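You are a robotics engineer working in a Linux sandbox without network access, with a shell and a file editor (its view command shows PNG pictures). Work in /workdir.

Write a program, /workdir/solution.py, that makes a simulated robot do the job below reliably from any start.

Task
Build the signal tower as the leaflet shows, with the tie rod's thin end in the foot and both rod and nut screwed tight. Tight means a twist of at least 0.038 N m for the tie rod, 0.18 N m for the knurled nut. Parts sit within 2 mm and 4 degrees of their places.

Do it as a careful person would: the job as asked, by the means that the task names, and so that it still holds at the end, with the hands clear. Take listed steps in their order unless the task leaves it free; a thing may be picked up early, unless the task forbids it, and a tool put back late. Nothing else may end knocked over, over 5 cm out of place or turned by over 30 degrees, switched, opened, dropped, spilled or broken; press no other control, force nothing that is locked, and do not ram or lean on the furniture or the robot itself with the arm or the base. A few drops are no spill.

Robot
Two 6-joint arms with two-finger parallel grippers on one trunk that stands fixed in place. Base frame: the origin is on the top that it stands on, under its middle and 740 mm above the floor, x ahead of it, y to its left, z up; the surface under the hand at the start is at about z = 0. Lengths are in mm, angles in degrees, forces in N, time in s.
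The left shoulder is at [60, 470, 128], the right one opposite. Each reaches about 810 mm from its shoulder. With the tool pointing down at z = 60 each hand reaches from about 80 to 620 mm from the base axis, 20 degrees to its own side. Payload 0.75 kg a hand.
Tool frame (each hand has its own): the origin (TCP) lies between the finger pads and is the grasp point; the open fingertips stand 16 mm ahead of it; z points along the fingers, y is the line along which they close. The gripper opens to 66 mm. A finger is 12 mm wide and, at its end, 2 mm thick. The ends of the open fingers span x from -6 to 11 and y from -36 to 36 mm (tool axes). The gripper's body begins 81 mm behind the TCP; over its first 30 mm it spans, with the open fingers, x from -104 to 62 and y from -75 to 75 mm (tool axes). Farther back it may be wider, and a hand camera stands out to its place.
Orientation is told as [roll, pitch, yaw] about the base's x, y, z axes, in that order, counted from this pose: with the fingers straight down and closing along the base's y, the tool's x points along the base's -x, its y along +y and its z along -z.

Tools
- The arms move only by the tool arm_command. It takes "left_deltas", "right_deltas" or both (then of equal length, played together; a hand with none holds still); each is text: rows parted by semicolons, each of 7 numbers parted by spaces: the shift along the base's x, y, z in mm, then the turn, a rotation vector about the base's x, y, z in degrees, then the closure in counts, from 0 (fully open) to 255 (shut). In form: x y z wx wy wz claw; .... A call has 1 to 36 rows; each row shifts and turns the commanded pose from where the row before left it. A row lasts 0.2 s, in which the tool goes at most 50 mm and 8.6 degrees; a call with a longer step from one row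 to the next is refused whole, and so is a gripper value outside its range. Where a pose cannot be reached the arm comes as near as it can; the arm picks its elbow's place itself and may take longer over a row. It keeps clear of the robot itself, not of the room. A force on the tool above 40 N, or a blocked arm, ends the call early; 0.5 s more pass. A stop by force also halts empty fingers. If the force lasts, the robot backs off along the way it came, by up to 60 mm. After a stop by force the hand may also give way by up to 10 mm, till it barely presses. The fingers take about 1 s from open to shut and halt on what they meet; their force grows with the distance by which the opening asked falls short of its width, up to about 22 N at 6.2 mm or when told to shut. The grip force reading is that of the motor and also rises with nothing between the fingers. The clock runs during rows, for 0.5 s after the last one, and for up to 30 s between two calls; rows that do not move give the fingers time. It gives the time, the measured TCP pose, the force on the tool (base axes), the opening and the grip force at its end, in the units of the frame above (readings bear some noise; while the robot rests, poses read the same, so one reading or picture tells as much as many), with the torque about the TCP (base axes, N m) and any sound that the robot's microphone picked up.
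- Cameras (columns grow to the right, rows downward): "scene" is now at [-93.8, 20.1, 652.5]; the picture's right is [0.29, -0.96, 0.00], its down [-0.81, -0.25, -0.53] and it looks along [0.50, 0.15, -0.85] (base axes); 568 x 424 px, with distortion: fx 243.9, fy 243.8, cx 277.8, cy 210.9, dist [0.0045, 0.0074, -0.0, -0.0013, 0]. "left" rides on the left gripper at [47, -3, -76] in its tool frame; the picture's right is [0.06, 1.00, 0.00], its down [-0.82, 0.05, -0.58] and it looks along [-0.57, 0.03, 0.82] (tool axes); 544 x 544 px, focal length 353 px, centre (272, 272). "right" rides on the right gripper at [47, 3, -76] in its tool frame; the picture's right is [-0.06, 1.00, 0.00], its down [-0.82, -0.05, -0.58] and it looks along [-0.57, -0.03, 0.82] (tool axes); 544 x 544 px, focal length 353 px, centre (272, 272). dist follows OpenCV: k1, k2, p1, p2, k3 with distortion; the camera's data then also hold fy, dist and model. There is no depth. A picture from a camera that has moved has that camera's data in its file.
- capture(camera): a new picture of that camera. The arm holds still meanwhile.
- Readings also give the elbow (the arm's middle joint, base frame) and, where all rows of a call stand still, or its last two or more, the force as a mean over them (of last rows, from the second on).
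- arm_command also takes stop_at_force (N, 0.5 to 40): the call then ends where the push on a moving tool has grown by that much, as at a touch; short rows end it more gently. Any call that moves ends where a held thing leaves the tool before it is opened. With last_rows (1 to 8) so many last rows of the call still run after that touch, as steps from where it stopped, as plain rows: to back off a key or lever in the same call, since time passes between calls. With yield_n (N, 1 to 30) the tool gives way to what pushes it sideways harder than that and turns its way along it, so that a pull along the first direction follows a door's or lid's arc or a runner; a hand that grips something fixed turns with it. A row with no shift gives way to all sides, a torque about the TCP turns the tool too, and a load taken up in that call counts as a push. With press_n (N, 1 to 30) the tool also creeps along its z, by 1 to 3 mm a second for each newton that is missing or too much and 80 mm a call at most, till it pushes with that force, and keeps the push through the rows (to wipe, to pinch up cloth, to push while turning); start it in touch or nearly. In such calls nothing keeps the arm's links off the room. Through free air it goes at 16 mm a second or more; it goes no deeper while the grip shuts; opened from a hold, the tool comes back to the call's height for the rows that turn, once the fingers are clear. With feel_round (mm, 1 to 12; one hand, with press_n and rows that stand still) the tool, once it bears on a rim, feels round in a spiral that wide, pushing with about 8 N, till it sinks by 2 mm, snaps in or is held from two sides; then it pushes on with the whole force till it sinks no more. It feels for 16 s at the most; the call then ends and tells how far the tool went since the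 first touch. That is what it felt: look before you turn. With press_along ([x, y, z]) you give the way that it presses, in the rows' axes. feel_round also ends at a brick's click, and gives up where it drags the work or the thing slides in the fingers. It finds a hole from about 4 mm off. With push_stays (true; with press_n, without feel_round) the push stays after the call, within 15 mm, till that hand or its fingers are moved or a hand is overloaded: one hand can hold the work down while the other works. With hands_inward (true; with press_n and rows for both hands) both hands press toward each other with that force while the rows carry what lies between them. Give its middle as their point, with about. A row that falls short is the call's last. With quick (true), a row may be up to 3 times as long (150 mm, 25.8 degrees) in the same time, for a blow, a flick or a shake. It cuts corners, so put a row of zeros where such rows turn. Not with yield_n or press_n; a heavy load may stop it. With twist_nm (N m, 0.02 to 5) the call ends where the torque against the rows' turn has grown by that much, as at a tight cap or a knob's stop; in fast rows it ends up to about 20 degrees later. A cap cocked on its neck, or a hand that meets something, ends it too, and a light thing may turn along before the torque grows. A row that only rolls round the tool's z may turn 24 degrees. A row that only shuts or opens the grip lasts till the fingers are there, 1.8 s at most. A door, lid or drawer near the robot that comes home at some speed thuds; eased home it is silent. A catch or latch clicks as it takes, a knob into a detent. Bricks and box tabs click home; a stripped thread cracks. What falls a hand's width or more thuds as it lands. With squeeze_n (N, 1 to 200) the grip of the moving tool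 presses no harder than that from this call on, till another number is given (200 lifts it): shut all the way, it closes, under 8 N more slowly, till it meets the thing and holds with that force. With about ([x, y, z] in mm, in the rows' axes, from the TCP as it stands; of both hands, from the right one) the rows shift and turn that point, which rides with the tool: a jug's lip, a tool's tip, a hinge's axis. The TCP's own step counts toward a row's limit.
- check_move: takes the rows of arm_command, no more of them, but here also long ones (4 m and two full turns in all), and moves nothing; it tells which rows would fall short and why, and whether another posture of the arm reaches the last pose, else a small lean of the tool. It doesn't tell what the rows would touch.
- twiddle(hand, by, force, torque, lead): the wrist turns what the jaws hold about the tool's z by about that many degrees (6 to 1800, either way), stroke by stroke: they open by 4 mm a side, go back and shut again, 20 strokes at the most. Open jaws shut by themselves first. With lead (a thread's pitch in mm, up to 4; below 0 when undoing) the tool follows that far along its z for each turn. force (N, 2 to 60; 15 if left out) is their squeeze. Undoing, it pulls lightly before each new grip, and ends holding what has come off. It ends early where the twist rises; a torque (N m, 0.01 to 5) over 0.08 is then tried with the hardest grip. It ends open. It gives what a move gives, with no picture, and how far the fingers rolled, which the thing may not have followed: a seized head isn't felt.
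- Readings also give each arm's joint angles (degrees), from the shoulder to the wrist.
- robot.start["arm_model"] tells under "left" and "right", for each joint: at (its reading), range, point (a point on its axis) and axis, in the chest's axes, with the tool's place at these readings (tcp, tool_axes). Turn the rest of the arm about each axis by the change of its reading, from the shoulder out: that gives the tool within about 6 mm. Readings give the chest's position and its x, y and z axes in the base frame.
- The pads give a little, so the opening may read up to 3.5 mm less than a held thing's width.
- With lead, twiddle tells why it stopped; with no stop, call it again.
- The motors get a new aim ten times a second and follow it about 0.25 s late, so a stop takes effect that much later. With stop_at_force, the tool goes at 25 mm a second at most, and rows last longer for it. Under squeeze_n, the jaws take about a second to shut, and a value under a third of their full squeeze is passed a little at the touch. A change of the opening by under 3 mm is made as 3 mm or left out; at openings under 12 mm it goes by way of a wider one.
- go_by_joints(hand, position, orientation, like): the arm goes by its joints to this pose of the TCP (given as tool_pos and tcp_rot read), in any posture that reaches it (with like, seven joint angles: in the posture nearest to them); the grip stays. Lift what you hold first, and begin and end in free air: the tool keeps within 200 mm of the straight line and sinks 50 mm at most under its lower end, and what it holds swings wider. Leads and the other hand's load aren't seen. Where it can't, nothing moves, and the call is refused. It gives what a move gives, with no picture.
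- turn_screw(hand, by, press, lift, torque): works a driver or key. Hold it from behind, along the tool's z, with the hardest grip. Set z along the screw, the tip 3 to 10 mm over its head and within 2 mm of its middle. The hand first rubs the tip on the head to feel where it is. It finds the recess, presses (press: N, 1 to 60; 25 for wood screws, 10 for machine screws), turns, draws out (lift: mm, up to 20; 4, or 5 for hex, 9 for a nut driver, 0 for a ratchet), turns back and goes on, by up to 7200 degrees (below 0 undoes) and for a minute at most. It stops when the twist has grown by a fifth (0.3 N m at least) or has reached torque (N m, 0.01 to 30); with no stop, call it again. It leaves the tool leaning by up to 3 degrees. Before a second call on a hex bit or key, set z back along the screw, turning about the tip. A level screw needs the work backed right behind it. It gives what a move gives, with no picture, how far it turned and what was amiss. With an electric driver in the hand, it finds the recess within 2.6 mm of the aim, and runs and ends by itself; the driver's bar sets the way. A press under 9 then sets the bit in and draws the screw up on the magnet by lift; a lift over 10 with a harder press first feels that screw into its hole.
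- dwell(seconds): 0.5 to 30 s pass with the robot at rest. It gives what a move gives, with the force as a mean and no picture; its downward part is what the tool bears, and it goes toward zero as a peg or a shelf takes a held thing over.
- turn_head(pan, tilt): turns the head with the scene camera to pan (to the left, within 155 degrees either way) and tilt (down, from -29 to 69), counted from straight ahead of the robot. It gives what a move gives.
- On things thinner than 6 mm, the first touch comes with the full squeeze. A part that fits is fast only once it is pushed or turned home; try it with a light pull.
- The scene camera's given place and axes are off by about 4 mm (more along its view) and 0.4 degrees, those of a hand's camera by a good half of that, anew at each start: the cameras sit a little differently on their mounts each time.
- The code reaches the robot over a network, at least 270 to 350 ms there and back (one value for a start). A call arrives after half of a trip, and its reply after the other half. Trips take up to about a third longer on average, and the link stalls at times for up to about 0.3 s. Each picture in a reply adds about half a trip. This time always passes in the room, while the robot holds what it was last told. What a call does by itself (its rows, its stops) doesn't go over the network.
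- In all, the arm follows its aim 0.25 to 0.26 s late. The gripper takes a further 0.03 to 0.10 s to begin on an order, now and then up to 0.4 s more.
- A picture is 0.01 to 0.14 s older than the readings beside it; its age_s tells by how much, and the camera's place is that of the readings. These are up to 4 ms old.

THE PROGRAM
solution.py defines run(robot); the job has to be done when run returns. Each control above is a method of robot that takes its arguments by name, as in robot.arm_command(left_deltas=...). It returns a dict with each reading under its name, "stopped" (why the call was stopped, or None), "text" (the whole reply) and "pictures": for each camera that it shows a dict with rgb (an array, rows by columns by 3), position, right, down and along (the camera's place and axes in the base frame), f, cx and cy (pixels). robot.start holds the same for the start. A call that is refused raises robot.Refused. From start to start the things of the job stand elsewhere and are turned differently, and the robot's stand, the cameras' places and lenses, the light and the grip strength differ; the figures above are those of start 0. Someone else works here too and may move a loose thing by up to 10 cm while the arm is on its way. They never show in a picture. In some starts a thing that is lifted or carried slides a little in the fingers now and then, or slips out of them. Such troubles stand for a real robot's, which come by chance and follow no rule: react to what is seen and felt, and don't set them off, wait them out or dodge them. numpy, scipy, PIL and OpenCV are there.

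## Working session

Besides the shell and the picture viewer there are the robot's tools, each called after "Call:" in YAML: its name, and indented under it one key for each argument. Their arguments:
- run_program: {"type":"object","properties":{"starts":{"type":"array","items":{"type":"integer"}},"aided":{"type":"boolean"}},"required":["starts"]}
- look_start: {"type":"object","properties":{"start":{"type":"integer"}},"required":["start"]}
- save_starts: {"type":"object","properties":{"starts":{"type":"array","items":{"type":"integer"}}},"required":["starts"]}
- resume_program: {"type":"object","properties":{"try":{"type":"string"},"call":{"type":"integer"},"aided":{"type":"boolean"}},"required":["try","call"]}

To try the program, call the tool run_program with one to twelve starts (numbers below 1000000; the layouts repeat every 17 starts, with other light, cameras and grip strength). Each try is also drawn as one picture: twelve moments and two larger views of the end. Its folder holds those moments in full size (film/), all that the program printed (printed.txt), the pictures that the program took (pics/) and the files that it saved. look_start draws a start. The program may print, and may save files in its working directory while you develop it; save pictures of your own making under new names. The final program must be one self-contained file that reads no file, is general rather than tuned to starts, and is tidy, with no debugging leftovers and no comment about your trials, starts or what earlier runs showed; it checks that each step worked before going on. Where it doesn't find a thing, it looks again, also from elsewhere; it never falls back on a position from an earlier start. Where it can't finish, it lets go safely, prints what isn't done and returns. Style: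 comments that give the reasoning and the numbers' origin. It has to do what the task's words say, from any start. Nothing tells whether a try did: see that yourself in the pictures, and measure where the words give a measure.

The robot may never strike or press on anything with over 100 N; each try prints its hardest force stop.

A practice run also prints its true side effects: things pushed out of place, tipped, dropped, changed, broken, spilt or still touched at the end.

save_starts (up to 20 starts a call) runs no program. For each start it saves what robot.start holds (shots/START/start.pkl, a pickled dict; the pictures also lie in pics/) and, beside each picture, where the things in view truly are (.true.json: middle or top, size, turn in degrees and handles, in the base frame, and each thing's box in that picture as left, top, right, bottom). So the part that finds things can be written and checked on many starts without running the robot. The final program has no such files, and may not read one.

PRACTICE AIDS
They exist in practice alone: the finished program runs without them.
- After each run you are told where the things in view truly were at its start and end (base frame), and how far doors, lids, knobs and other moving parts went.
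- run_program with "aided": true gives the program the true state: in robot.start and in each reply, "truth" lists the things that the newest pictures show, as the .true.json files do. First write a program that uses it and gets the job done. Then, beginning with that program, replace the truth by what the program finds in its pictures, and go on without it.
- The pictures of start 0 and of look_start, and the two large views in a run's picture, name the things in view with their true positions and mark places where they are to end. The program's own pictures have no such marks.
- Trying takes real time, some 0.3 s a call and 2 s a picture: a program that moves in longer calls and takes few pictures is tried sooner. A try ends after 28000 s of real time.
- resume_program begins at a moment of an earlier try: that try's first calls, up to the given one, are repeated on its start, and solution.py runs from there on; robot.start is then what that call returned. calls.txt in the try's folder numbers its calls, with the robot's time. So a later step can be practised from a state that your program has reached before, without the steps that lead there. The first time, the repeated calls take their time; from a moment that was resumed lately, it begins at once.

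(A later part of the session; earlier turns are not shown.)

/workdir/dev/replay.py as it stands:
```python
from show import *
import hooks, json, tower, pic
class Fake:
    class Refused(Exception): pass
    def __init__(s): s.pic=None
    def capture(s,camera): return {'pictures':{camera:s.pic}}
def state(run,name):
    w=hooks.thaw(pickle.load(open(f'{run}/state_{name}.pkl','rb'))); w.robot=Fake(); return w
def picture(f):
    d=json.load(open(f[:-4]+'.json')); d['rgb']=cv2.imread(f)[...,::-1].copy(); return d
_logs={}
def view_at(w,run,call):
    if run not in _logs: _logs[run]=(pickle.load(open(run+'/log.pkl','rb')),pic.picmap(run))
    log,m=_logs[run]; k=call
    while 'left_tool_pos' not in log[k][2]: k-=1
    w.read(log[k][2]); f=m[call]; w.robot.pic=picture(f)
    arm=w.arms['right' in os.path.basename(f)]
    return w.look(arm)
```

```bash
cd /workdir; cat src/50_robot.py src/60_survey.py
```

```text
# ---------------------------------------------------------------------------------- moving and looking

# Points whose hull hides what a finger hides in its own camera's picture; y counts from its pad.
FINGER_OUTLINE = np.array([(9, 0, 18), (-3, 0, 18), (-12, -1, -60), (-13, -1, -74), (26, -1, -40), (26, 45, -55), (-13, 45, -74)])


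def tool_pose(point, heading, lean):
    """The tool at a point, leaning from straight down: its camera on top for lean > 0, below for
    lean < 0. The hand's back lies toward the heading for lean > 0. Arguments may be arrays."""
    return shift(point) @ turn(2, heading) @ turn(1, lean) @ POINTING_DOWN


def claw_for(gap):
    return int(round(255 * (1 - gap / 66)))


class Workplace:
    """The robot with what it knows about itself and about the room."""

    def __init__(self, robot):
        self.robot = robot
        self.rng = np.random.default_rng(0)
        self.arms = [Arm("left"), Arm("right")]
        self.room = Room()
        self.landmark = None                # the foot, as long as nothing has touched it
        self.hint = None                    # where to look first for a part that is missing
        self.casts = {camera: colour_cast(picture) for camera, picture in robot.start["pictures"].items()}
        self.read(robot.start)
        self.open_views = {arm: self.hand_view(arm, robot.start["pictures"][arm.name]) for arm in self.arms}

    def read(self, reply):
        self.reply = reply
        for arm in self.arms:
            T = shift(np.array(reply[arm.name + "_tool_pos"], float))
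            T[:3, :3] = Rotation.from_euler("xyz", reply[arm.name + "_tcp_rot"], degrees=True).as_matrix()
            arm.q = arm.read_joints(T @ POINTING_DOWN)
            arm.gap = reply[arm.name + "_finger_gap"]
        return reply

    def other(self, arm):
        return self.arms[arm is self.arms[0]]

    # ---- free space

    def clearance(self, arm, qs, gap=None, ignore=(), above=-np.inf):
        """The least distance of the arm from anything else, for each posture: with its load, or empty at a gap.

        With above, all up to that height counts as taken: a part may lie where it was not seen.
        """
        load = shape_balls(*arm.load) if arm.load and gap is None else None
        centres, radii = arm_balls(arm, qs, gap or arm.gap, load)
        least = (np.minimum(self.room.distance(centres, ignore), centres[..., 2] - above) - radii).min(-1)
        if "arm" not in ignore:
            other = self.other(arm)
            theirs, their_radii = arm_balls(other, other.q, other.gap)
            for k in np.flatnonzero(cdist(centres[:, -9], theirs).min(1) < 450):
                least[k] = min(least[k], (cdist(centres[k], theirs) - radii[:, None] - their_radii).min())
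        # The arm's own base is a block about 110 mm in radius, up to a little over the shoulder.
        own = centres[..., :-8, :] - origin(arm.nominal_base)
        return np.minimum(least, (np.maximum(norm(own[..., :2]) - 110, own[..., 2] - 40) - radii[:-8]).min(-1))

    def rate(self, arm, paths, gap, ignore=()):
        """The worth of each path of tool poses (paths, steps, 4, 4) for an open hand; -inf where it cannot be gone."""
        qs = arm.joints(paths)
        ease, worth = comfort(qs).min(1), np.full(len(paths), -np.inf)
        fit = (ease > 3) & (np.abs(np.diff(qs, axis=1)).max((1, 2)) < 60)
        if fit.any():
            qs = qs[fit]
            room = self.clearance(arm, qs, gap, ("arm", "floor", *ignore)).min(1)
            centres, radii = arm_balls(arm, qs, gap)
            height = (centres[..., 2] - radii - floor(self.room.board, centres)).min((1, 2))
            way = norm((qs[:, 0] - arm.q) * JOINT_SWEEP)
            value = np.minimum(ease[fit], 25) + 2 * np.minimum(room, 18) + 3 * np.minimum(height, 4) - way / 12
            worth[fit] = np.where((room > 2.5) & (height > 0), value, -np.inf)
        return worth

    # ---- motion

    def command_joints(self, arm, q):
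        """Set the commanded pose outright, so that it is known again; q must be near and in free air."""
        T = arm.resting(q)
        rpy = Rotation.from_matrix((T @ inv(POINTING_DOWN))[:3, :3]).as_euler("xyz", degrees=True)
        like = np.insert(q * [-arm.side, 1, 1, -arm.side, 1, -arm.side], 2, 0)     # the left arm counts three joints backward
        self.read(self.robot.go_by_joints(hand=arm.name, position=origin(T).tolist(), orientation=rpy.tolist(), like=like.tolist()))
        arm.command, arm.command_known = T, True

    def send(self, arm, poses, claw=None, **options):
        """Command nominal poses, a row each, and then the claw; returns why the robot stopped early, or None."""
        step = untwist(inv(arm.command) @ poses[0])
        lead_in = between(arm.command, poses[0], int(max(norm(step[:3]) / 45, norm(step[3:]) / 8)) + 1)[1:-1]
        steps = [(T, arm.claw) for T in [*lead_in, *poses]] + ([] if claw is None else [(poses[-1], claw)])
        for first in range(0, len(steps), 36):
            rows = []
            for T, arm.claw in steps[first:first + 36]:
                row = np.r_[origin(T) - origin(arm.command), untwist(T @ inv(arm.command))[3:]]
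                rows.append(" ".join(f"{v:.4f}" for v in row) + f" {arm.claw}")
                arm.command = T
            reply = self.read(self.robot.arm_command(**{arm.name + "_deltas": ";".join(rows)}, **options))
            if reply["stopped"]:
                # A stop leaves the command somewhere in the dead band round the pose reached.
                arm.command, arm.command_known = arm.resting(arm.q), False
            if arm.load and arm.gap < 1.4 * arm.load.shape.radius:
                arm.load, self.hint = None, origin(arm.tool())
                raise Slipped("the part slipped out of the fingers")
            if reply["stopped"]:
                return reply["stopped"]
        return None

    def follow(self, arm, qs, pace=40.0, **options):
        """Move through a dense line of postures at up to pace mm a row, easing in and out.

        Each joint is commanded ahead by its sag and by its dead band in the way it is going.
        """
        tools = chain(qs)[2]
        steps = untwist(inv(tools[:-1]) @ tools[1:])
        # Rows may turn by 8.6 degrees; a margin is left for the lead that is added below.
        cost = np.maximum(norm(steps[:, :3]) / pace, np.maximum(norm(steps[:, 3:]), np.abs(np.diff(qs, axis=0)).max(1)) / 7)
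        travelled = np.r_[0, np.cumsum(cost + 1e-6)]
        speeds = np.ones(int(travelled[-1] - 0.8) + 3 if travelled[-1] > 0.8 else 2)
        speeds[[0, -1]] = 0.4
        marks = np.r_[0, np.cumsum(speeds)] / speeds.sum() * travelled[-1]
        qs = np.stack([np.interp(marks, travelled, column) for column in qs.T], 1)
        sag, band = sag_and_friction(qs)
        # A joint at rest keeps its lead; one that rests with more than the usual lead needs that much.
        lead, aims = arm.read_joints(arm.command) - arm.q + sag[0], []
        for k in range(1, len(qs)):
            way = np.sign(qs[k] - qs[k - 1]) * (np.abs(qs[k] - qs[k - 1]) > 0.005)
            needed = np.clip(way * lead, band[k], band[k] + 0.6) if np.abs(qs[k] - qs[0]).max() < 8 else band[k]
            lead = np.where(way == 0, lead, way * needed)
            aims.append(qs[k] - sag[k] + lead)
        return self.send(arm, arm.nominal_base @ chain(np.array(aims))[2], **options)

    def travel(self, arm, q):
        """Go to a posture through free air.

        Over a long way the robot's command drifts from the sum of the rows, so it is set anew at the end.
        """
        if np.isnan(q).any():
            raise Failed(f"the {arm.name} arm does not reach")
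        if not arm.command_known:
            self.command_joints(arm, arm.q)
        route = find_route(arm.q, q, lambda qs: self.clearance(arm, qs, above=45), self.rng)
        if route is None:
            raise Failed(f"no free way for the {arm.name} arm")
        for corner in route:
            stop = self.follow(arm, joint_line(arm.q, corner, 1.0))
            if stop:
                raise Failed(f"the {arm.name} arm was stopped on its way: {stop}")
        self.command_joints(arm, q)

    def straight(self, arm, T, pace=20.0, **options):
        """Move the tool straight to T; returns why it stopped early, or None."""
        qs = arm.joints(between(arm.tool(), T, 30))
        if np.isnan(qs).any():
            raise Failed(f"the {arm.name} arm does not reach")
        return self.follow(arm, qs, pace, **options)

    def settle(self, arm, point, target, tolerance, height_tolerance=1.5, tries=8):
        """Bring a point of the tool frame to the target, by the three big joints alone.

        The wrist's joints stick and then jump by half a degree, so they are left at rest; so is
        any big joint that need not move. Returns the error left.
        """
        def place(q):
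            return apply(arm.tool(np.r_[q, arm.q[3:]]), point[None])[0]

        for attempt in range(tries + 1):
            now, J = jacobian(place, arm.q[:3])
            error = target - now
            if attempt == tries or norm(error[:2]) < tolerance and abs(error[2]) < height_tolerance:
                return error
            scale = 1 / np.array([tolerance, tolerance, height_tolerance])
            options = []
            for used in ([0], [1], [2], [0, 1], [0, 2], [1, 2], [0, 1, 2]):
                step = np.zeros(6)
                step[used] = np.linalg.lstsq(J[:, used] * scale[:, None], error * scale, rcond=None)[0]
                # A joint that moves comes to rest some 0.08 degrees off.
                cost = (((error - J @ step[:3]) * scale) ** 2).sum() + ((0.08 * J[:, used] * scale[:, None]) ** 2).sum()
                options.append((cost, step))
            self.follow(arm, np.array([arm.q, arm.q + min(options, key=lambda o: o[0])[1]]), 10)

    def grip(self, arm, gap):
        """Open the fingers to a gap, or shut them with gap 0; returns the opening reached."""
        if claw_for(gap) != arm.claw:
            self.send(arm, [arm.resting(arm.q)], claw_for(gap))
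        return arm.gap

    def park(self, arm):
        """Fold the arm up at its own side, out of the cameras' and the other arm's way."""
        q = np.array([-5 * arm.side, -25, 115, 0, 70, np.clip(arm.q[5], -120, 120)])
        if np.abs(q - arm.q).max() > 5:
            self.travel(arm, q)

    # ---- pictures

    def hand_view(self, arm, picture):
        """A hand camera's view, placed by the arm's model, with the fingers left out."""
        view = View(picture, self.casts[arm.name])
        view.q = arm.q
        view.pose = arm.camera(view.q, arm.errors)
        for side in (-1, 1):
            view.hide(apply(arm.tool(view.q), (FINGER_OUTLINE + Y * arm.gap / 2) * [1, side, 1]))
        view.free = cv2.erode(view.free, np.ones((7, 7), np.uint8))
        return view

    def look(self, arm):
        """A picture of the hand's camera; where it shows the board, it also refines the arm's model."""
        self.read(self.robot.dwell(seconds=0.5))            # the joints creep on for a moment after a move
        view = self.hand_view(arm, self.robot.capture(camera=arm.name)["pictures"][arm.name])
        other = self.other(arm)
        centres, radii = arm_balls(other, other.q, other.gap)
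        for group in (slice(0, -8), slice(-9, -2)):          # its hand, its forearm
            view.hide((centres[group, None] + (radii[group, None, None] + 8) * np.r_[np.eye(3), -np.eye(3)]).reshape(-1, 3))
        background = view.copy()
        for name, (pose, radius, low, high) in self.room.things.items():
            if self.landmark is None or name not in TOWER:
                background.hide(cylinder_hull(pose, radius + 2, low, high))
        if arm.load:
            background.hide(arm.load.shape.hull(arm.tool() @ arm.load.pose, 3))
        sighting = register(background, arm.expect_camera(view.q)[1], self.room.board, self.landmark, self.rng)
        view.registered = sighting is not None
        if view.registered:
            arm.learn(view.q, *sighting)
            view.pose = arm.camera(view.q, arm.errors)
        return view

    def viewpoints(self, arm, targets, near, far, slant):
        """Free postures whose camera looks at one of the targets from within slant degrees of straight above."""
        count, draw = len(targets), self.rng.uniform
        cameras = (shift(targets) @ turn(2, draw(0, 360, count)) @ turn(1, 180 - slant * draw(0, 1, count) ** 0.5)
                   @ turn(2, draw(0, 360, count)) @ shift(-Z * draw(near, far, (count, 1))))
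        qs = arm.joints(cameras @ inv(arm.seat()))
        qs = qs[comfort(qs) > 6]
        return qs[self.clearance(arm, qs, above=45) > 30]

    def watch(self, points, weights, near=240, far=340, slant=30):
        """Take the hand-camera picture that shows the most of the weighted points for the least travel."""
        options = []
        for arm in self.arms:
            if not arm.load:
                qs = self.viewpoints(arm, self.rng.choice(points, 500, p=weights / weights.sum()), near, far, slant)
                shown = self.open_views[arm].shows(points, arm.camera(qs, arm.errors))
                for pose, radius, low, high in (self.room.things[name] for name in ("post", *TOWER) if name in self.room.things):
                    shown &= ~behind(points, origin(arm.camera(qs, arm.errors)), pose, radius, high)
                worth = shown @ weights / weights.sum() * (1 - norm((qs - arm.q) * JOINT_SWEEP) / 600)
                options += [(w, arm, q) for w, q in zip(worth, qs)]
        if not options:
            raise Failed("no hand is free to look")
        _, arm, q = max(options, key=lambda option: option[0])
        self.park(self.other(arm))
        self.grip(arm, 66)
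        self.travel(arm, q)
        return self.look(arm)


# ---------------------------------------------------------------------------------- knowing where things are

class Survey(Workplace):
    """Keeps track of the tower and of the loose parts."""

    def __init__(self, robot):
        super().__init__(robot)
        self.tower = None                   # the pose of the foot's underside
        self.tower_is_lost = False          # whether the last look for it was in vain
        self.built = []                     # names of the parts that are on it
        self.done = []                      # and of those that are also screwed tight, if they need it
        self.turned = collections.Counter() # how far the rod and the nut have been turned
        self.parts = {}                     # the loose parts whose places are known, by name
        self.seen_in = {}                   # the view that last showed each of them
        self.rod_is_sure = False            # whether the loose rod's thin end is known

    # ---- the tower

    def set_tower(self, point):
        self.tower = shift([*point[:2], BOARD_TOP])
        top = max([FOOT.height] + [SEATS[name] + SHAPES[name].height for name in self.built[1:8]])
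        self.room.things.update(base=(self.tower, FOOT.radius, 0, 18), stack=(self.tower, TIER.radius + 1, 0, top))
        self.room.things.pop("mast", None)
        if self.built:
            self.room.things["mast"] = (self.tower, NUT.radius if "nut" in self.built else ROD.radius, 0, ROD_TOP + 10)

    def add(self, name):
        """Count a part as on the tower."""
        self.built.append(name)
        self.turned[name] = 0
        self.set_tower(origin(self.tower))

    def tower_shape(self):
        """The tower as far as it is built; the shiny rod and the nut, whose heights vary, are left out."""
        return Shape.stack([(FOOT, 0)] + [(SHAPES[name], SEATS[name]) for name in self.built[1:8]])

    def see_tower(self, view):
        """Measure the tower in a view and return its pose: it is loose, so a touch or a person may move it."""
        shape, spread = self.tower_shape(), [3, 3, 1, 0.2]
        pose, score = fit_shape(shape, self.tower, [view], spread)
        for enough, steps in ((0.6, [0]), (0.45, np.arange(-90, 91, 30))):
            if score < enough:
                places = shift(np.array([(x, y, 0) for x in steps for y in steps])) @ self.tower
                pose, score = max((pose, score), *locate(shape, places, view, 20, spread), key=lambda fit: fit[1])
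        trace("tower", round(score, 2), origin(pose) - origin(self.tower), axis_of(pose)[:2] * 57.3)  # dev
        self.tower_is_lost = score < 0.4
        if self.tower_is_lost:
            raise Failed("the tower was not seen")
        moved = norm(origin(pose) - origin(self.tower))
        self.set_tower(origin(pose))
        if moved > 12:                                      # too far for the moves that were planned
            raise Failed(f"the tower stands {moved:.0f} mm from where it was")
        return pose

    def find_tower(self):
        """Look for the tower with a free hand, from high above the place where it stood."""
        points = origin(self.tower) + np.r_[circle(12) * 60, circle(12) * 120]
        self.see_tower(self.watch(points, np.ones(len(points)), 330, 410, 40))

    def is_seated(self, name, view):
        """Whether the view shows the named part where it should be on the tower, rather than caught higher up."""
        shape, seat = SHAPES[name], SEATS[name] + THREAD * (name == "nut")
        (pose, score), (_, caught) = (locate(shape, [self.tower @ shift(Z * (seat + up))], view, 4, [2, 2, 1.5, 0.3])[0] for up in (0, 6))
        trace("seated", name, round(score, 2), round(caught, 2), has_colour(view, name, pose))  # dev
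        return score > max(0.4, caught - 0.1) and has_colour(view, name, pose)

    def find_kit(self):
        """Find the board and the foot with the scene camera."""
        for pan, tilt in ((0, 62), (0, 50), (20, 58), (-20, 58)):
            self.read(self.robot.turn_head(pan=pan, tilt=tilt))
            board, foot, score = find_board(View(self.robot.capture(camera="scene")["pictures"]["scene"], self.casts["scene"]))
            if score > 0.25:
                return board, origin(foot)
        raise Failed("the board and the foot were not found")

    def calibrate(self, arm):
        """Look at the board from many postures until the arm's model is good; returns the views."""
        board, foot, side = origin(self.room.board), origin(self.tower), Y * arm.side
        # First the board's far end and its near edge, which fix all six ways a camera can be off; then the foot.
        aims = [(board + 60 * X + 300 * side, 300, 20), (board - 120 * X + 300 * side, 300, 20), (board - 120 * X + 130 * side, 300, 20),
                (board + 70 * X + 130 * side, 300, 20), (foot, 240, 35), (foot, 200, 40), (foot, 260, 40)]
        views = []
        for target, distance, slant in aims * 2:
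            qs = self.viewpoints(arm, np.tile(target, (600, 1)), 0.9 * distance, 1.1 * distance, slant)
            qs = qs[np.argsort(np.abs(qs - arm.q).max(1))[:40]]
            # The posture about which the model knows least, without going far for it.
            gains = [np.linalg.slogdet(arm.expect_camera(q)[1])[1] - np.abs(q - arm.q).max() / 25 for q in qs]
            if gains:
                self.travel(arm, qs[np.argmax(gains)])
                views.append(self.look(arm))
            for view in views:
                view.pose = arm.camera(view.q, arm.errors)
            if self.landmark is None and len(arm.sightings) >= 4 and target is foot:
                with contextlib.suppress(Failed):           # the next view of the foot will serve as well
                    self.see_tower(views[-1])
                    self.set_tower(origin(fit_shape(FOOT, self.tower, views[2:], [2, 2, 0.05, 0.02])[0]))
                    self.landmark = self.tower
            if len(arm.sightings) >= len(aims) and self.landmark is not None:
                self.park(arm)
                return views
        raise Failed(f"the {arm.name} camera could not be calibrated on the board")

    def prepare(self):
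        """Find the board, which fixes the frame of the whole job, calibrate both arms on it and find the parts."""
        self.room.board = find_board(View(self.robot.start["pictures"]["scene"], self.casts["scene"]))[0]
        for arm in self.arms:
            self.park(arm)
        self.room.board, foot = self.find_kit()
        self.set_tower(foot)
        for k, point in enumerate(apply(self.room.board, np.array(RESTS_AT))):
            self.room.things[f"rest {k}"] = (along(point + Z * 20, X @ self.room.board[:3, :3].T), 8, -17, 17)
        views = [view for arm in self.arms for view in self.calibrate(arm)]
        self.landmark = None
        self.scan(views)
        self.search("rod", views)

    # ---- the loose parts

    def note(self, name, pose, view=None):
        self.parts[name], self.seen_in[name] = Part(SHAPES[name], pose), view and self.uncluttered(view, name)
        self.room.put(name, *self.parts[name])
        trace("found", name, apply(inv(self.room.board), SHAPES[name].middle(pose)[None])[0], round(angle(axis_of(pose), Z)))  # dev

    def forget(self, name):
        if name in self.parts:
            self.hint = SHAPES[name].middle(self.parts.pop(name).pose)
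            del self.room.things[name]

    def forget_all(self):
        for name in self.parts:
            del self.room.things[name]
        self.parts = {}

    def missing(self):
        return [name for name in SEARCH_ORDER if name not in self.parts and name not in self.built]

    def uncluttered(self, view, wanted=None):
        """A copy of the view without the robot, the leaflet, the tower and the known parts other than the wanted one."""
        view = view.copy()
        for name, (pose, radius, low, high) in self.room.things.items():
            if name != wanted and not name.startswith("rest"):
                for z in np.arange(low, high, 100.0):       # in pieces, as the top may lie behind the camera
                    view.hide(cylinder_hull(pose, radius + 2, z, min(z + 100, high)))
        for arm in self.arms:
            view.hide(cylinder_hull(shift(origin(arm.nominal_base) * [1, 1, 0]), 112, 0, 130))
        view.hide(apply(self.room.board, LEAFLET))
        return view

    def scan(self, views):
        """Look through pictures for the parts that are missing."""
        board, names = self.room.board, [name for name in self.missing() if name != "rod"]
        spots = [(*spot, view) for view in views for spot in likely_spots(self.uncluttered(view), names)] if names else []
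        for name in names:
            best = (0.6, None, None)
            for _, _, point, view in sorted((spot for spot in spots if spot[0] == name), key=lambda spot: -spot[1]):
                clear = self.uncluttered(view)
                if best[0] < 0.75 and clear.sees(clear.project(point[None]))[0]:
                    pose, score = recognise(name, clear, point, board)
                    middle = SHAPES[name].middle(pose)[None]
                    if score > best[0] and has_colour(clear, name, pose) and clear.sees(clear.project(middle))[0]:
                        best = (score, pose, view)
            if best[1] is not None:
                self.note(name, *best[1:])
        if "rod" not in self.built and not ("rod" in self.parts and self.rod_is_sure):
            for view in reversed(views):
                pose, score, sure = find_rod(self.uncluttered(view, "rod"), board)
                if score > 0.4 and (sure or "rod" not in self.parts or len(views) == 1):
                    self.note("rod", pose, view)
                    self.rod_is_sure = sure
                    if sure:
                        break

    def search(self, name, views=()):
        """Look round until the named part is known, and the others too if a few looks will do: they are in the way."""
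        points = GRID[::10, ::10].reshape(-1, 3)
        points = points[(self.room.distance(points, ("floor", *self.parts)) > 5) & (norm(np.abs(points[:, :2]) - SHOULDER[:2]) > 130)]
        weights = np.exp(-np.maximum(off_board(self.room.board, points), 0) / 60)
        if self.hint is not None:
            weights += 30 * np.exp(-(norm((points - self.hint)[:, :2]) / 100) ** 2)
        for view in views:
            weights[view.shows(points)] *= 0.1
        for attempt in range(20):
            if name == "rod" and name in self.parts and not self.rod_is_sure:
                # Only a part of it may have been seen, so look at its line well beyond both ends.
                line = apply(self.parts[name].pose, np.linspace(-40, ROD.height + 40, 15)[:, None] * Z)
                view = self.watch(line, np.ones(len(line)), 230, 300, 20)
                self.forget(name)
            elif name not in self.parts or self.missing() and attempt < 8:
                view = self.watch(points, weights)
            else:
                return
            self.scan([view])
            weights[view.shows(points)] *= 0.1
            if attempt == 12 and name not in self.parts:    # another part may have been taken for it, or noted in its place
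                self.forget_all()
        raise Failed(f"the {name} was not found")

    def confirm(self, name, view):
        """Measure a part anew in a close view; if it is no longer there, forget it and look for it in that view."""
        shape, pose = self.parts[name]
        middle, clear = shape.middle(pose), self.uncluttered(view, name)
        if shape is ROD:
            # This view does not show both ends, so only the rod's line is taken from it.
            seen, score, _ = find_rod(clear, self.room.board)
            way = axis_of(seen) * np.sign(axis_of(seen) @ axis_of(pose))
            now = origin(seen) + way * ((middle - origin(seen)) @ way)
            there = score > 0.2 and norm(now - middle) < 4 and angle(way, axis_of(pose)) < 3
            seen = along(now - way * ROD.height / 2, way)
        else:
            seen, score = recognise(name, clear, middle, self.room.board, self.seen_in.pop(name))
            there = score > 0.45 and norm(shape.middle(seen) - middle) < 12
        trace("confirm", name, round(score, 2), shape.middle(seen) - middle, there)  # dev
        if there:
            self.note(name, seen, view)
        else:
            self.forget(name)
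            self.scan([view])
        return there
```

```bash
cd /workdir; cat src/35_kit.py; cat dev/go.py dev/hooks.py dev/audit.py dev/q7.py dev/build.sh dev/ed.py; cat dev/resume.txt
```

```text
# ---------------------------------------------------------------------------------- the kit

# All sizes of the kit are measured in hand-camera pictures taken from many sides.
BOARD_TOP = 9.0
BOARD_HALF = np.array([140.0, 320.0])           # the wood; its short side runs along the board's x
MAT_HALF = np.array([134.0, 314.05])            # the blue mat on it
LINE_HALF = np.array([128.85, 308.8])           # the thin white line on the mat
SLOT = np.array([106.0, -178.0, 25.0])          # the middle of a rod that lies in the board's two wooden rests
RESTS_AT = [SLOT * [1, 1, 0] + Y * y for y in (52, -76)]
# The leaflet's corners, with 60 mm to spare on either side: it stands loose behind the board.
LEAFLET = np.array([(x, y, z) for x, z in ((172, 0), (275, 265), (370, 0)) for y in (-270, 270)], float)

FOOT = Shape([[(0, 0), (57.8, 0), (57.8, 14.6), (14, 17.6), (14, 33.5), (25, 33.5), (25.1, 54), (22, 54), (21.1, 52.8),
               (21.1, 47.6), (4.2, 47.6), (3, 46.5), (3, 35), (0, 35)]],
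             [(57.82, 2), (57.84, 14.6), (25.1, 54), (21.1, 52.8), (21.07, 47.6), (3, 46.5), (25, 33.5)], [(25.05, 34, 53)])
TIER = Shape([[(7, 0), (20, 0), (20.5, 6), (25, 6), (25, 33), (22, 33), (21, 32), (21, 27), (4.35, 27), (4.35, 3)]],
             [(25, 33), (20.96, 32), (16.85, 27.3), (7.3, 27.1), (4.35, 26.7), (25, 6.2), (20, 0)], [(25, 7, 32)])
BUZZER = Shape(TIER.sections, [(24.9, 33), (20.9, 32.1), (20.9, 27.2), (4.3, 26.75), (24.9, 6.2), (20, 0)], [(24.9, 7, 32)])
COVER = Shape([[(7, 0), (20, 0), (20.5, 5.7), (25, 5.7), (25.1, 15), (21, 19), (4.35, 19), (4.35, 3)]],
              [(21, 19), (25.1, 15), (25, 5.7), (4.1, 19), (20, 0)], [(25.05, 6, 15)])
NUT = Shape([[(4.2, 0), (8.5, 0), (8.5, 5), (12.6, 5), (12.6, 16), (4.2, 16)]],
            [(12.6, 16), (4.15, 16), (12.55, 5.2), (8.5, 0), (4.2, 0)], [(12.6, 6, 15), (8.5, 0.5, 4.5)])
ROD = Shape([[(0, 0), (1.7, 0), (2.85, 1.3), (2.85, 9), (4, 9), (4, 186.7), (3.8, 203.2), (3.1, 204), (0, 204)]],
            [(2.85, 1.3), (4, 9), (3.9, 186.7), (3.75, 203.2)], [(4, 10, 186), (2.85, 2, 8), (3.8, 188, 202)])

# The leaflet's order, and where each part's underside ends up above the foot's: the rod's shoulder
# comes down on the floor of the foot's recess, and each tier adds 27 mm.
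SHAPES = {"rod": ROD, "buzzer": BUZZER, "white": TIER, "blue": TIER, "green": TIER, "orange": TIER, "red": TIER,
          "cover": COVER, "nut": NUT}
SEATS = dict(zip(SHAPES, [38.6, 48, 75, 102, 129, 156, 183, 210.3, 229.3]))
HOLE = 47.6                                     # height of the floor in which the foot's thread begins
ROD_TOP = SEATS["rod"] + ROD.height
THREAD = 6.0                                    # both threads run down by six turns of 1 mm


def rectangle(half, height, step):
    """Points round a rectangle, and the outward normal at each."""
    points, normals = [], []
    for k in (0, 1):
        t = np.arange(-half[1 - k] + step, half[1 - k] - step / 2, step)
        for out in np.eye(3)[k] * np.array([[-1], [1]]):
            points.append(out * half[k] + t[:, None] * np.eye(3)[1 - k] + Z * height)
            normals.append(np.tile(out, (len(t), 1)))
    return np.vstack(points), np.vstack(normals)


def foot_outline(foot, eye):
    """Points where the foot's base borders on the mat as seen from the eye, and normals that lead off the mat."""
    out = circle(60)
    facing = out @ (eye - origin(foot)) > FOOT.radius
    return origin(foot) + out * FOOT.radius + Z * np.where(facing, 2, 14.6)[:, None], -out


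def border_score(view, tones, poses, points, normals, width):
    """How well the mat ends at the points, for each of several camera poses."""
    on, off = (view.project(points + k * width * normals, poses) for k in (-1, 1))
    step = np.clip(tones[view.index(off)] - tones[view.index(on)], -0.12, 0.12) / 0.12
    return ((step - 0.3) * (view.sees(on) & view.sees(off))).sum(-1)


def find_board(view):
    """The poses of the board and of the foot on it in a scene picture, good to a few millimetres."""
    tones = warmth(cv2.GaussianBlur(view.rgb, (0, 0), 1.5))

    def search(pose, points, normals, spans, width):
        grid = np.meshgrid(*[np.arange(-span, span + 1e-6, step) for span, step in spans])
        poses = pose @ shift(np.stack([grid[0].ravel(), grid[1].ravel(), 0 * grid[0].ravel()], 1)) @ turn(2, grid[2].ravel())
        scores = border_score(view, tones, inv(poses) @ view.pose, points, normals, width)
        return poses[scores.argmax()], scores.max() / len(points)

    border = rectangle(MAT_HALF, BOARD_TOP, 25)
    board, _ = search(shift([280, 0, 0]), *border, [(200, 20), (240, 20), (24, 4)], 20)
    board, board_score = search(board, *border, [(24, 4), (24, 4), (4, 1)], 10)
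    board, _ = search(board, *rectangle(MAT_HALF, BOARD_TOP, 8), [(4, 1), (4, 1), (1, 0.2)], 3)
    foot = board @ shift(Z * BOARD_TOP)
    foot, foot_score = search(foot, *foot_outline(np.eye(4), origin(inv(foot) @ view.pose)), [(84, 6), (264, 6), (0, 1)], 12)
    foot, _ = search(foot, *foot_outline(np.eye(4), origin(inv(foot) @ view.pose)), [(8, 1), (8, 1), (0, 1)], 5)
    return board, foot, min(board_score, foot_score)


def register(view, covariance, board, foot, rng):
    """Measure a hand camera's pose from the board's lines and, if given, the foot.

    view.pose and covariance tell what to expect. Returns the pose and its information matrix, or
    None where the picture shows too little of them.
    """
    expected, prior = view.pose, inv(covariance * 4)
    eye = origin(expected)

    def steep(points, normals):
        """Those points of the board that are seen from 30 degrees above it or more."""
        points, normals = apply(board, points), normals @ board[:3, :3].T
        keep = unit(eye - points)[:, 2] > 0.5
        return points[keep], normals[keep]

    borders = {"wood": steep(*rectangle(MAT_HALF, BOARD_TOP - 0.2, 6))}
    if foot is not None:
        borders["dark"] = foot_outline(foot, eye)
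    points, normals = (np.concatenate(part)[::2] for part in zip(*borders.values()))
    borders["line"] = steep(*rectangle(LINE_HALF, BOARD_TOP, 6))
    if view.sees(view.project(points)).sum() < 10:
        return None

    # Far off, the mat's colour leads the way: draw poses, keep the best and draw closer round them.
    x, spread = np.zeros(6), covariance * 2
    doubt = np.sqrt(np.trace(covariance[3:, 3:])) * 4.5 + np.sqrt(np.trace(covariance[:3, :3]))      # mm on the board
    tones = warmth(cv2.GaussianBlur(view.rgb, (0, 0), 1.5))
    for width in (w for w in (24, 16, 10, 6, 4, 3) if w < 1.5 * doubt):
        draws = rng.multivariate_normal(x, spread, 1000)
        scores = border_score(view, tones, expected @ twist(draws), points, normals, width)
        best = draws[np.argsort(np.einsum("ni,ij,nj->n", draws, prior, draws) - scores)[:40]]
        x, spread = best.mean(0), 1.5 * np.cov(best.T) + 0.03 * spread

    # The white line and the foot's rings have neighbours a few pixels off, so they come in last.
    trial = copy.copy(view)
    for reach in (14, 8, 5, 3, 2, 2):
        trial.pose = expected @ twist(x)
        matches = []
        for kind, (points, outward) in borders.items():
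            if len(points) and kind != ("line" if reach > 3 else "dark"):
                seen, found, pixels, normals = trial.snap(points, np.cross(Z, outward), reach, kind)
                # A true stretch of edge lies about equally far off at neighbouring points.
                off = ((pixels - trial.project(points)) * normals).sum(1)
                alike = sum(np.roll(found, k) & (np.abs(np.roll(off, k) - off) < 0.5 + reach / 10) for k in (-2, -1, 1, 2))
                matches.append((points, seen, found & (alike >= 2), pixels, normals))
        if foot is not None and reach <= 3:
            points, tangents = FOOT.edges(foot, trial, 6)
            matches.append((points, *trial.snap(points, tangents, reach)))
        points, seen, found, pixels, normals = (np.concatenate(m) for m in zip(*matches))
        points, pixels, normals = points[found], pixels[found], normals[found]
        x, r, H = descend(lambda x: ((view.project(points, expected @ twist(x)) - pixels) * normals).sum(1),
                          x, prior, max(reach / 2.5, 0.7))
    good = (np.abs(r) < 0.7).sum()
    if good < max(40, 0.45 * seen.sum(), 0.8 * found.sum()):
        return None
    return expected @ twist(x), H
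import os
os.environ['OMP_NUM_THREADS']='1'; os.environ['OPENBLAS_NUM_THREADS']='1'
from harness import *
import hooks, tower
def run(robot):
    robot=Proxy(robot); hooks.S['robot']=robot; t0=time.process_time()
    try:
        if robot.start['time_s']>0:
            w=hooks.thaw(pickle.load(open(open('/workdir/dev/resume.txt').read().strip(),'rb'))); w.robot=robot; hooks.S['n']=w.call; w.read(robot.start)
        else:
            w=tower.Job(robot); w.persist(w.prepare); hooks.mark(w,'prepared')
        try: w.build()
        except (tower.Failed,robot.Refused) as e: print('GIVING UP',e); hooks.trace(traceback.format_exc())
        w.withdraw(); print('END',len(w.done),w.reply['time_s'],'cpu',round(time.process_time()-t0))
    except Exception as e:
        print('FAILED',repr(e)); hooks.trace(traceback.format_exc())
    finally: robot.save()
import pickle, copy, numpy as np, os
np.set_printoptions(precision=1,suppress=True,linewidth=200)
S=dict(robot=None,file=None,n=0)
def trace(*a):
    r=S['robot']
    if r is None: 
        if S.get('print'): print(*a)
        return
    if S['file'] is None: S['file']=open('trace.txt','w',buffering=1)
    t=[l[2]['time_s'] for l in r.log[-4:] if 'time_s' in l[2]]
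    print(f"[{r.n+S['n']} {t[-1] if t else 0:.0f}]",*a,file=S['file'])
def slim(v):
    if v is None: return None
    v=copy.copy(v); v.image=None; v.__dict__.pop('edge_maps',None); v.__dict__.pop('hsv',None); return v
def fat(v):
    import cv2
    if v is not None and 'rgb' in v.__dict__: v.raw=v.__dict__.pop('rgb'); v.cast=np.ones(3,'f4')
    if v is not None and v.image is None: v.image=cv2.GaussianBlur(np.sqrt(v.rgb/255),(0,0),0.8)
    return v
def frozen(w,light=False):
    u=copy.copy(w); u.robot=None; u.seen_in={} if light else {k:slim(v) for k,v in w.seen_in.items()}; u.open_views={} if light else {k:slim(v) for k,v in w.open_views.items()}; u.reply={k:v for k,v in w.reply.items() if k!='pictures'}; return u
def thaw(w):
    import tower as t
    for v in [*w.seen_in.values(),*w.open_views.values()]: fat(v)
    w.parts={n:t.Part(t.SHAPES[n],p.pose) for n,p in w.parts.items()}
    for a in w.arms:
        if a.load: a.load=t.Part(t.SHAPES[[n for n in t.SHAPES if n not in w.built][0]],a.load.pose)
    return w
def keep(w,views,name):
    r=S['robot']
    if r is not None: pickle.dump((frozen(w,True),[slim(v) for v in views]),open(f"view_{r.n+S['n']:04d}_{name}.pkl",'wb'))
def mark(w,name):
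    r=S['robot']
    if r is None: return
    u=frozen(w); u.call=r.n+S['n']; pickle.dump(u,open(f'state_{name}.pkl','wb')); trace('==== CHECKPOINT',name)
from q5 import *
import glob,re
ZS={'buzzer':74,'white':100,'blue':127,'green':154,'orange':181,'red':208,'cover':228,'rod':150,'nut':246}
def short(m): return next((k for k in ('buzzer','white','blue','green','orange','cover','rod','nut','foot','red') if k in m.split() ),None)
for run in sorted(sum((glob.glob('runs/'+a+'*') for a in sys.argv[1:]),[])):
    try: log=pickle.load(open(run+'/log.pkl','rb'))
    except Exception: print(run,'no log'); continue
    tot={'rod':0,'nut':0}; last={}; grip=0; moves=[]; pos={}
    for k,(n,kw,r) in enumerate(log):
        if 'left_tool_pos' not in r: continue
        grip=max(grip,r['left_gripper_force'],r['right_gripper_force']); T={short(m):x for m,x in things(r).items()}
        for m,x in T.items():
            if m is None: continue
            c=np.array(x['centre'])
            if m in pos and norm(c-pos[m])>6 and c[2]<45 and pos[m][2]<45 and min(norm(c-r[a+'_tool_pos']) for a in ('left','right'))>45: moves.append((k,m,round(norm(c-pos[m]))))
            pos[m]=c
        for m,base,z in (('rod','foot',140),('nut','rod',240)):
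            if m in T and base in T and z<T[m]['centre'][2]<z+18 and T[m]['tilt']<3 and norm(np.array(T[m]['centre'][:2])-T[base]['centre'][:2])<3:
                y=T[m]['yaw']-T[base]['yaw']
                if m in last: d=(last[m]-y+30)%360-30; tot[m]+=d
                last[m]=y
    tr=open(run+'/trace.txt').read()
    print(run[5:],'grip',round(grip),{k:round(v) for k,v in tot.items()},'moved',moves[:4],'foot',T['foot']['yaw'] if 'foot' in T else None,[ (a,b,int(np.mean(np.array(c.split(),int)[-(8 if a else 4):])),len(c.split())) for a,b,c in re.findall(r'tighten( slip)? \w+ (\S+) \[([^\]]*)\]',tr)])
from q5 import *
run,a,b=sys.argv[1],int(sys.argv[2]),int(sys.argv[3]); names=sys.argv[4:]
log=pickle.load(open(run+'/log.pkl','rb'))
for k in range(a,b+1):
    n,kw,r=log[k]
    if 'left_tool_pos' not in r: continue
    s='left' if 'left_deltas' in kw or kw.get('hand')=='left' else 'right'; T=things(r); rows=kw.get(s+'_deltas','').split(';')
    print(k,n[:3],s[0],len(rows),rows[-1][-3:],r[s+'_tool_pos'],np.delete(r[s+'_joint angles'],2).tolist(),'F',r[s+'_wrist_force'],r[s+'_finger_gap'],'STOP' if r['stopped'] else '',*[f"{[int(v) for v in x['centre']]}t{x.get('tilt')}" for q in names for m,x in T.items() if q in m])
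#!/bin/bash
cd /workdir; cat src/[0-9]*.py > dev/tower.py
def sub(f,*pairs):
    f='/workdir/src/'+f; s=open(f).read()
    for a,b in zip(pairs[::2],pairs[1::2]):
        assert s.count(a)==1,(f,a,s.count(a)); s=s.replace(a,b)
    open(f,'w').write(s)
def block(f,start,end,new):
    f='/workdir/src/'+f; s=open(f).read(); assert s.count(start)==1,(f,start); i=s.index(start); j=s.index(end,i) if end else len(s)
    open(f,'w').write(s[:i]+new+s[j:])cat: dev/resume.txt: No such file or directory
```

```bash
cd /workdir; ls runs | tail -30; ls runs/038_start34 | head -40; for s in 34 36 43; do echo == $s; grep -E "stroke|tighten|CHECK" runs/038_start$s/trace.txt | cut -c1-200 | head -45; done; cat dev/q5.py
```

```text
032_start28
032_start29
032_start31
032_start33
032_start5
033_start18
034_start18
035_start18
036_start39
036_start45
037_start34
037_start36
037_start37
037_start38
037_start40
037_start43
037_start44
037_start47
037_start49
037_start50
037_start52
037_start58
038_start34
038_start36
038_start37
038_start38
038_start43
038_start44
038_start47
038_start49
calls.txt
film
film.png
log.pkl
pics
printed.txt
solution.py
state_blue.pkl
state_buzzer.pkl
state_cover.pkl
state_green.pkl
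state_orange.pkl
state_prepared.pkl
state_red.pkl
state_rod.pkl
state_white.pkl
trace.txt
view_0086_tip.pkl
view_0099_tip.pkl
view_0111_tip.pkl
view_0116_tip.pkl
view_0126_rod_screw.pkl
view_0219_buzzer_over.pkl
view_0229_buzzer_after.pkl
view_0234_buzzer_after.pkl
view_0251_white_over.pkl
view_0261_white_after.pkl
view_0285_blue_over.pkl
view_0296_blue_after.pkl
view_0311_green_over.pkl
view_0320_green_after.pkl
view_0334_orange_over.pkl
view_0345_orange_after.pkl
view_0359_red_over.pkl
view_0369_red_over.pkl
view_0381_red_after.pkl
view_0398_cover_over.pkl
view_0409_cover_after.pkl
view_0425_nut_over.pkl
view_0433_nut_after.pkl
== 34
[68 106] ==== CHECKPOINT prepared
[135 233] stroke rod 299 7.1 [ 0.3 -0.1 -1.2] None
[139 244] stroke rod 599 7.1 [-0.2  0.2 -1.4] None
[143 255] stroke rod 898 7.1 [ 0.5 -0.3 -1.5] None
[147 266] stroke rod 1197 7.1 [ 0.5 -0.2 -0.4] None
[151 277] stroke rod 1497 7.1 [ 0.3 -0.1 -1.6] None
[155 288] stroke rod 1796 7.1 [ 0.9 -0.5  0. ] None
[159 298] stroke rod 2095 7.1 [ 0.1 -0.2 -1.1] None
[163 310] stroke rod 2395 7.1 [-0.  -0.3  0.5] None
[167 321] stroke rod 2694 7.1 [ 0.2 -0.2  1.3] None
[198 356] tighten slip rod 0.047 [ 33   3  53 -27  34  25  56  45  67  24  56  24  43  45]
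[202 363] ==== CHECKPOINT rod
[234 425] ==== CHECKPOINT buzzer
[261 482] ==== CHECKPOINT white
[296 548] ==== CHECKPOINT blue
[320 596] ==== CHECKPOINT green
[345 640] ==== CHECKPOINT orange
[381 699] ==== CHECKPOINT red
[409 749] ==== CHECKPOINT cover
[455 835] stroke nut 299 25.1 [-0.7  0.1  0.6] None
[459 846] stroke nut 599 25.1 [-0.5  0.3 -0.3] None
[463 857] stroke nut 899 25.1 [-1.1  0.7  1.7] None
[467 868] stroke nut 1199 25.1 [-1.2  0.7  0.6] None
[473 881] stroke nut 1498 25.1 [0.1 0.  0.7] None
[477 892] stroke nut 1797 25.1 [-0.2 -0.3  0.4] None
[481 903] stroke nut 2097 25.1 [ 0.5 -0.3  0.9] None
[485 914] stroke nut 2395 24.8 [ 1.3  0.4 -0. ] None
[489 924] stroke nut 2555 0.0 [-7.4 -0.4  4.6] stopped in row 10 (left hand):
[535 976] tighten slip nut 0.039 [ 247  242   31  106  168   89  -38    6  107 -131 -103 -112  -34    2   32   84  -19  -78   10   22   -8   36]
[548 995] stroke nut 2561 24.8 [ 6.2  1.2 -1.7] stopped in row 4 (left hand): 
[594 1046] tighten slip nut 0.044 [156 118 -35 -27  25   5 -54  -4  57  -5  45  28 -12  -4  25   7   7  17  47  35  56   5]
[604 1062] stroke nut 2566 24.8 [5.6 0.6 1.1] stopped in row 4 (left hand): 
[650 1113] tighten slip nut 0.054 [ 58 106 -53 -74  16 -33  46  16  15  15  37 -16 -16  -4 -24  17   6 -24  -1   4  27  48]
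    self.take_hold(arm, name, point, 2.5 if stroke else 0)
== 36
[69 120] ==== CHECKPOINT prepared
[117 224] stroke rod 299 6.8 [-0.1  0.3  0.8] None
[121 236] stroke rod 599 6.8 [-0.6  0.4  0.3] None
[125 247] stroke rod 898 6.8 [ 0.  -0.1  1. ] None
[129 258] stroke rod 1197 6.8 [-0.6  0.3  0.6] None
[133 270] stroke rod 1496 6.8 [ 0.2 -0.4  0.6] None
[137 281] stroke rod 1795 6.8 [ 0.1 -0.2  1.1] None
[141 292] stroke rod 2095 6.8 [ 0.3 -0.6  1.3] None
[145 303] stroke rod 2394 6.8 [ 0.1 -0.2  2.2] None
[149 315] stroke rod 2693 6.8 [ 0.2 -0.4  2.2] None
[178 350] tighten slip rod 0.035 [ 24  15  55  95 115  55  35  56  16  86  35  55  75  16]
[182 358] ==== CHECKPOINT rod
[207 410] ==== CHECKPOINT buzzer
[230 460] ==== CHECKPOINT white
[252 503] ==== CHECKPOINT blue
[276 554] ==== CHECKPOINT green
[299 598] ==== CHECKPOINT orange
[322 642] ==== CHECKPOINT red
[348 690] ==== CHECKPOINT cover
[390 771] stroke nut 299 24.2 [ 0.2  0.3 -1. ] None
[394 782] stroke nut 598 24.2 [ 0.1  0.6 -0.9] None
[398 794] stroke nut 898 24.2 [ 0.1  0.8 -1.1] None
[402 805] stroke nut 1197 24.2 [ 0.3  0.8 -0.8] None
[406 816] stroke nut 1496 24.2 [-0.1  0.4 -0.5] None
[410 828] stroke nut 1795 24.2 [-0.1  1.  -0.6] None
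[414 839] stroke nut 2093 24.3 [-0.3  1.3 -1. ] None
[418 849] stroke nut 2161 24.2 [1.7 0.1 0.1] stopped in row 7 (right hand):
[441 875] tighten nut 0.029 [ 72 112 193 193 202 264 243 252]
[445 883] ==== CHECKPOINT nut
== 43
[68 108] ==== CHECKPOINT prepared
[138 237] stroke rod 299 7.0 [ 0.6 -0.2 -1.1] None
[142 248] stroke rod 598 7.0 [ 0.3 -0.4 -1. ] None
[146 259] stroke rod 897 7.0 [ 0.3  0.3 -0.9] None
[150 270] stroke rod 1197 7.0 [ 0.2  0.2 -0.7] None
[154 281] stroke rod 1496 7.0 [ 0.1  0.3 -0.3] None
[158 292] stroke rod 1795 7.0 [0.3 0.4 0.5] None
[162 302] stroke rod 2094 7.0 [-0.4  0.6  0.2] None
[166 314] stroke rod 2393 7.0 [ 0.6 -0.2  0.8] None
[170 325] stroke rod 2692 7.0 [0.1 0.3 1.2] None
[199 358] tighten slip rod 0.053 [ 34  40  64  67  85  22 -16  14  43  83  38  19  80  27]
[203 368] stroke rod 2991 7.0 [0.  0.5 0.5] None
[232 400] tighten slip rod 0.059 [  7 -15  58  45  36  35  15   9  55  84  43  58   8  -2]
[236 410] stroke rod 3290 7.0 [-0.1  0.3  1. ] None
[265 442] tighten slip rod 0.035 [ 26  31  31 101  44  61  60 -11  42  33  21  75  30  37]
[271 453] stroke rod 3309 6.9 [ 0.2 -0.7  0.7] stopped in row 5 (left hand): 
[308 493] tighten slip rod 0.035 [ 28  49  38  68  98 -19  28  -1  39  64  69  89  39  17]
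[312 501] ==== CHECKPOINT rod
[338 553] ==== CHECKPOINT buzzer
[366 604] ==== CHECKPOINT white
[395 659] ==== CHECKPOINT blue
[421 707] ==== CHECKPOINT green
[445 750] ==== CHECKPOINT orange
[472 798] ==== CHECKPOINT red
[497 844] ==== CHECKPOINT cover
[550 934] stroke nut 300 25.0 [ 0.8 -0.3 -1. ] None
[554 945] stroke nut 599 25.1 [ 1.   0.1 -0.8] None
[558 956] stroke nut 898 25.0 [ 0.3 -0.1 -1.2] None
[562 966] stroke nut 1197 25.0 [0.2 0.2 0.5] None
[566 977] stroke nut 1497 24.5 [ 1.  -0.4  0.1] None
[570 988] stroke nut 1796 24.3 [ 0.2  0.3 -0.1] None
[574 999] stroke nut 2095 24.3 [-0.1  0.4  0.2] None
[578 1010] stroke nut 2370 0.0 [11.1  1.1  2.3] stopped in row 16 (left hand):
    if self.turned[name] > 360 * (THREAD - 1 if stop else THREAD + 0.7) and self.tighten(arm, name, point):
  File "/workdir/dev/tower.py", line 1774, in tighten
from replay import *
def things(r):
    t=r.get('truth') or []; t=t['things'] if isinstance(t,dict) else t
    return {x['name']:x for x in t}
if __name__=='__main__':
  for run in sys.argv[1:]:
    log=pickle.load(open(run+'/log.pkl','rb')); print(run)
    ks=[k for k,l in enumerate(log) if 'twist_nm' in l[1]]
    for k in ks:
        n,kw,r=log[k]; a='left' if 'left_deltas' in kw else 'right'; T=things(r); T0=things(log[k-1][2])
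        print(k,kw['twist_nm'],'wrist',round(abs(r[a+'_joint angles'][-1]-log[k-1][2][a+'_joint angles'][-1])),'M',log[k-1][2][a+'_moment'][2],r[a+'_moment'][2],bool(r['stopped']),*[f"{m[-4:]} {T0[m].get('yaw')}>{T[m].get('yaw')} z{T[m]['centre'][2]}" for m in ('tie rod','knurled nut','tower foot') if m in T and m in T0])
  print(T['tie rod'])
```

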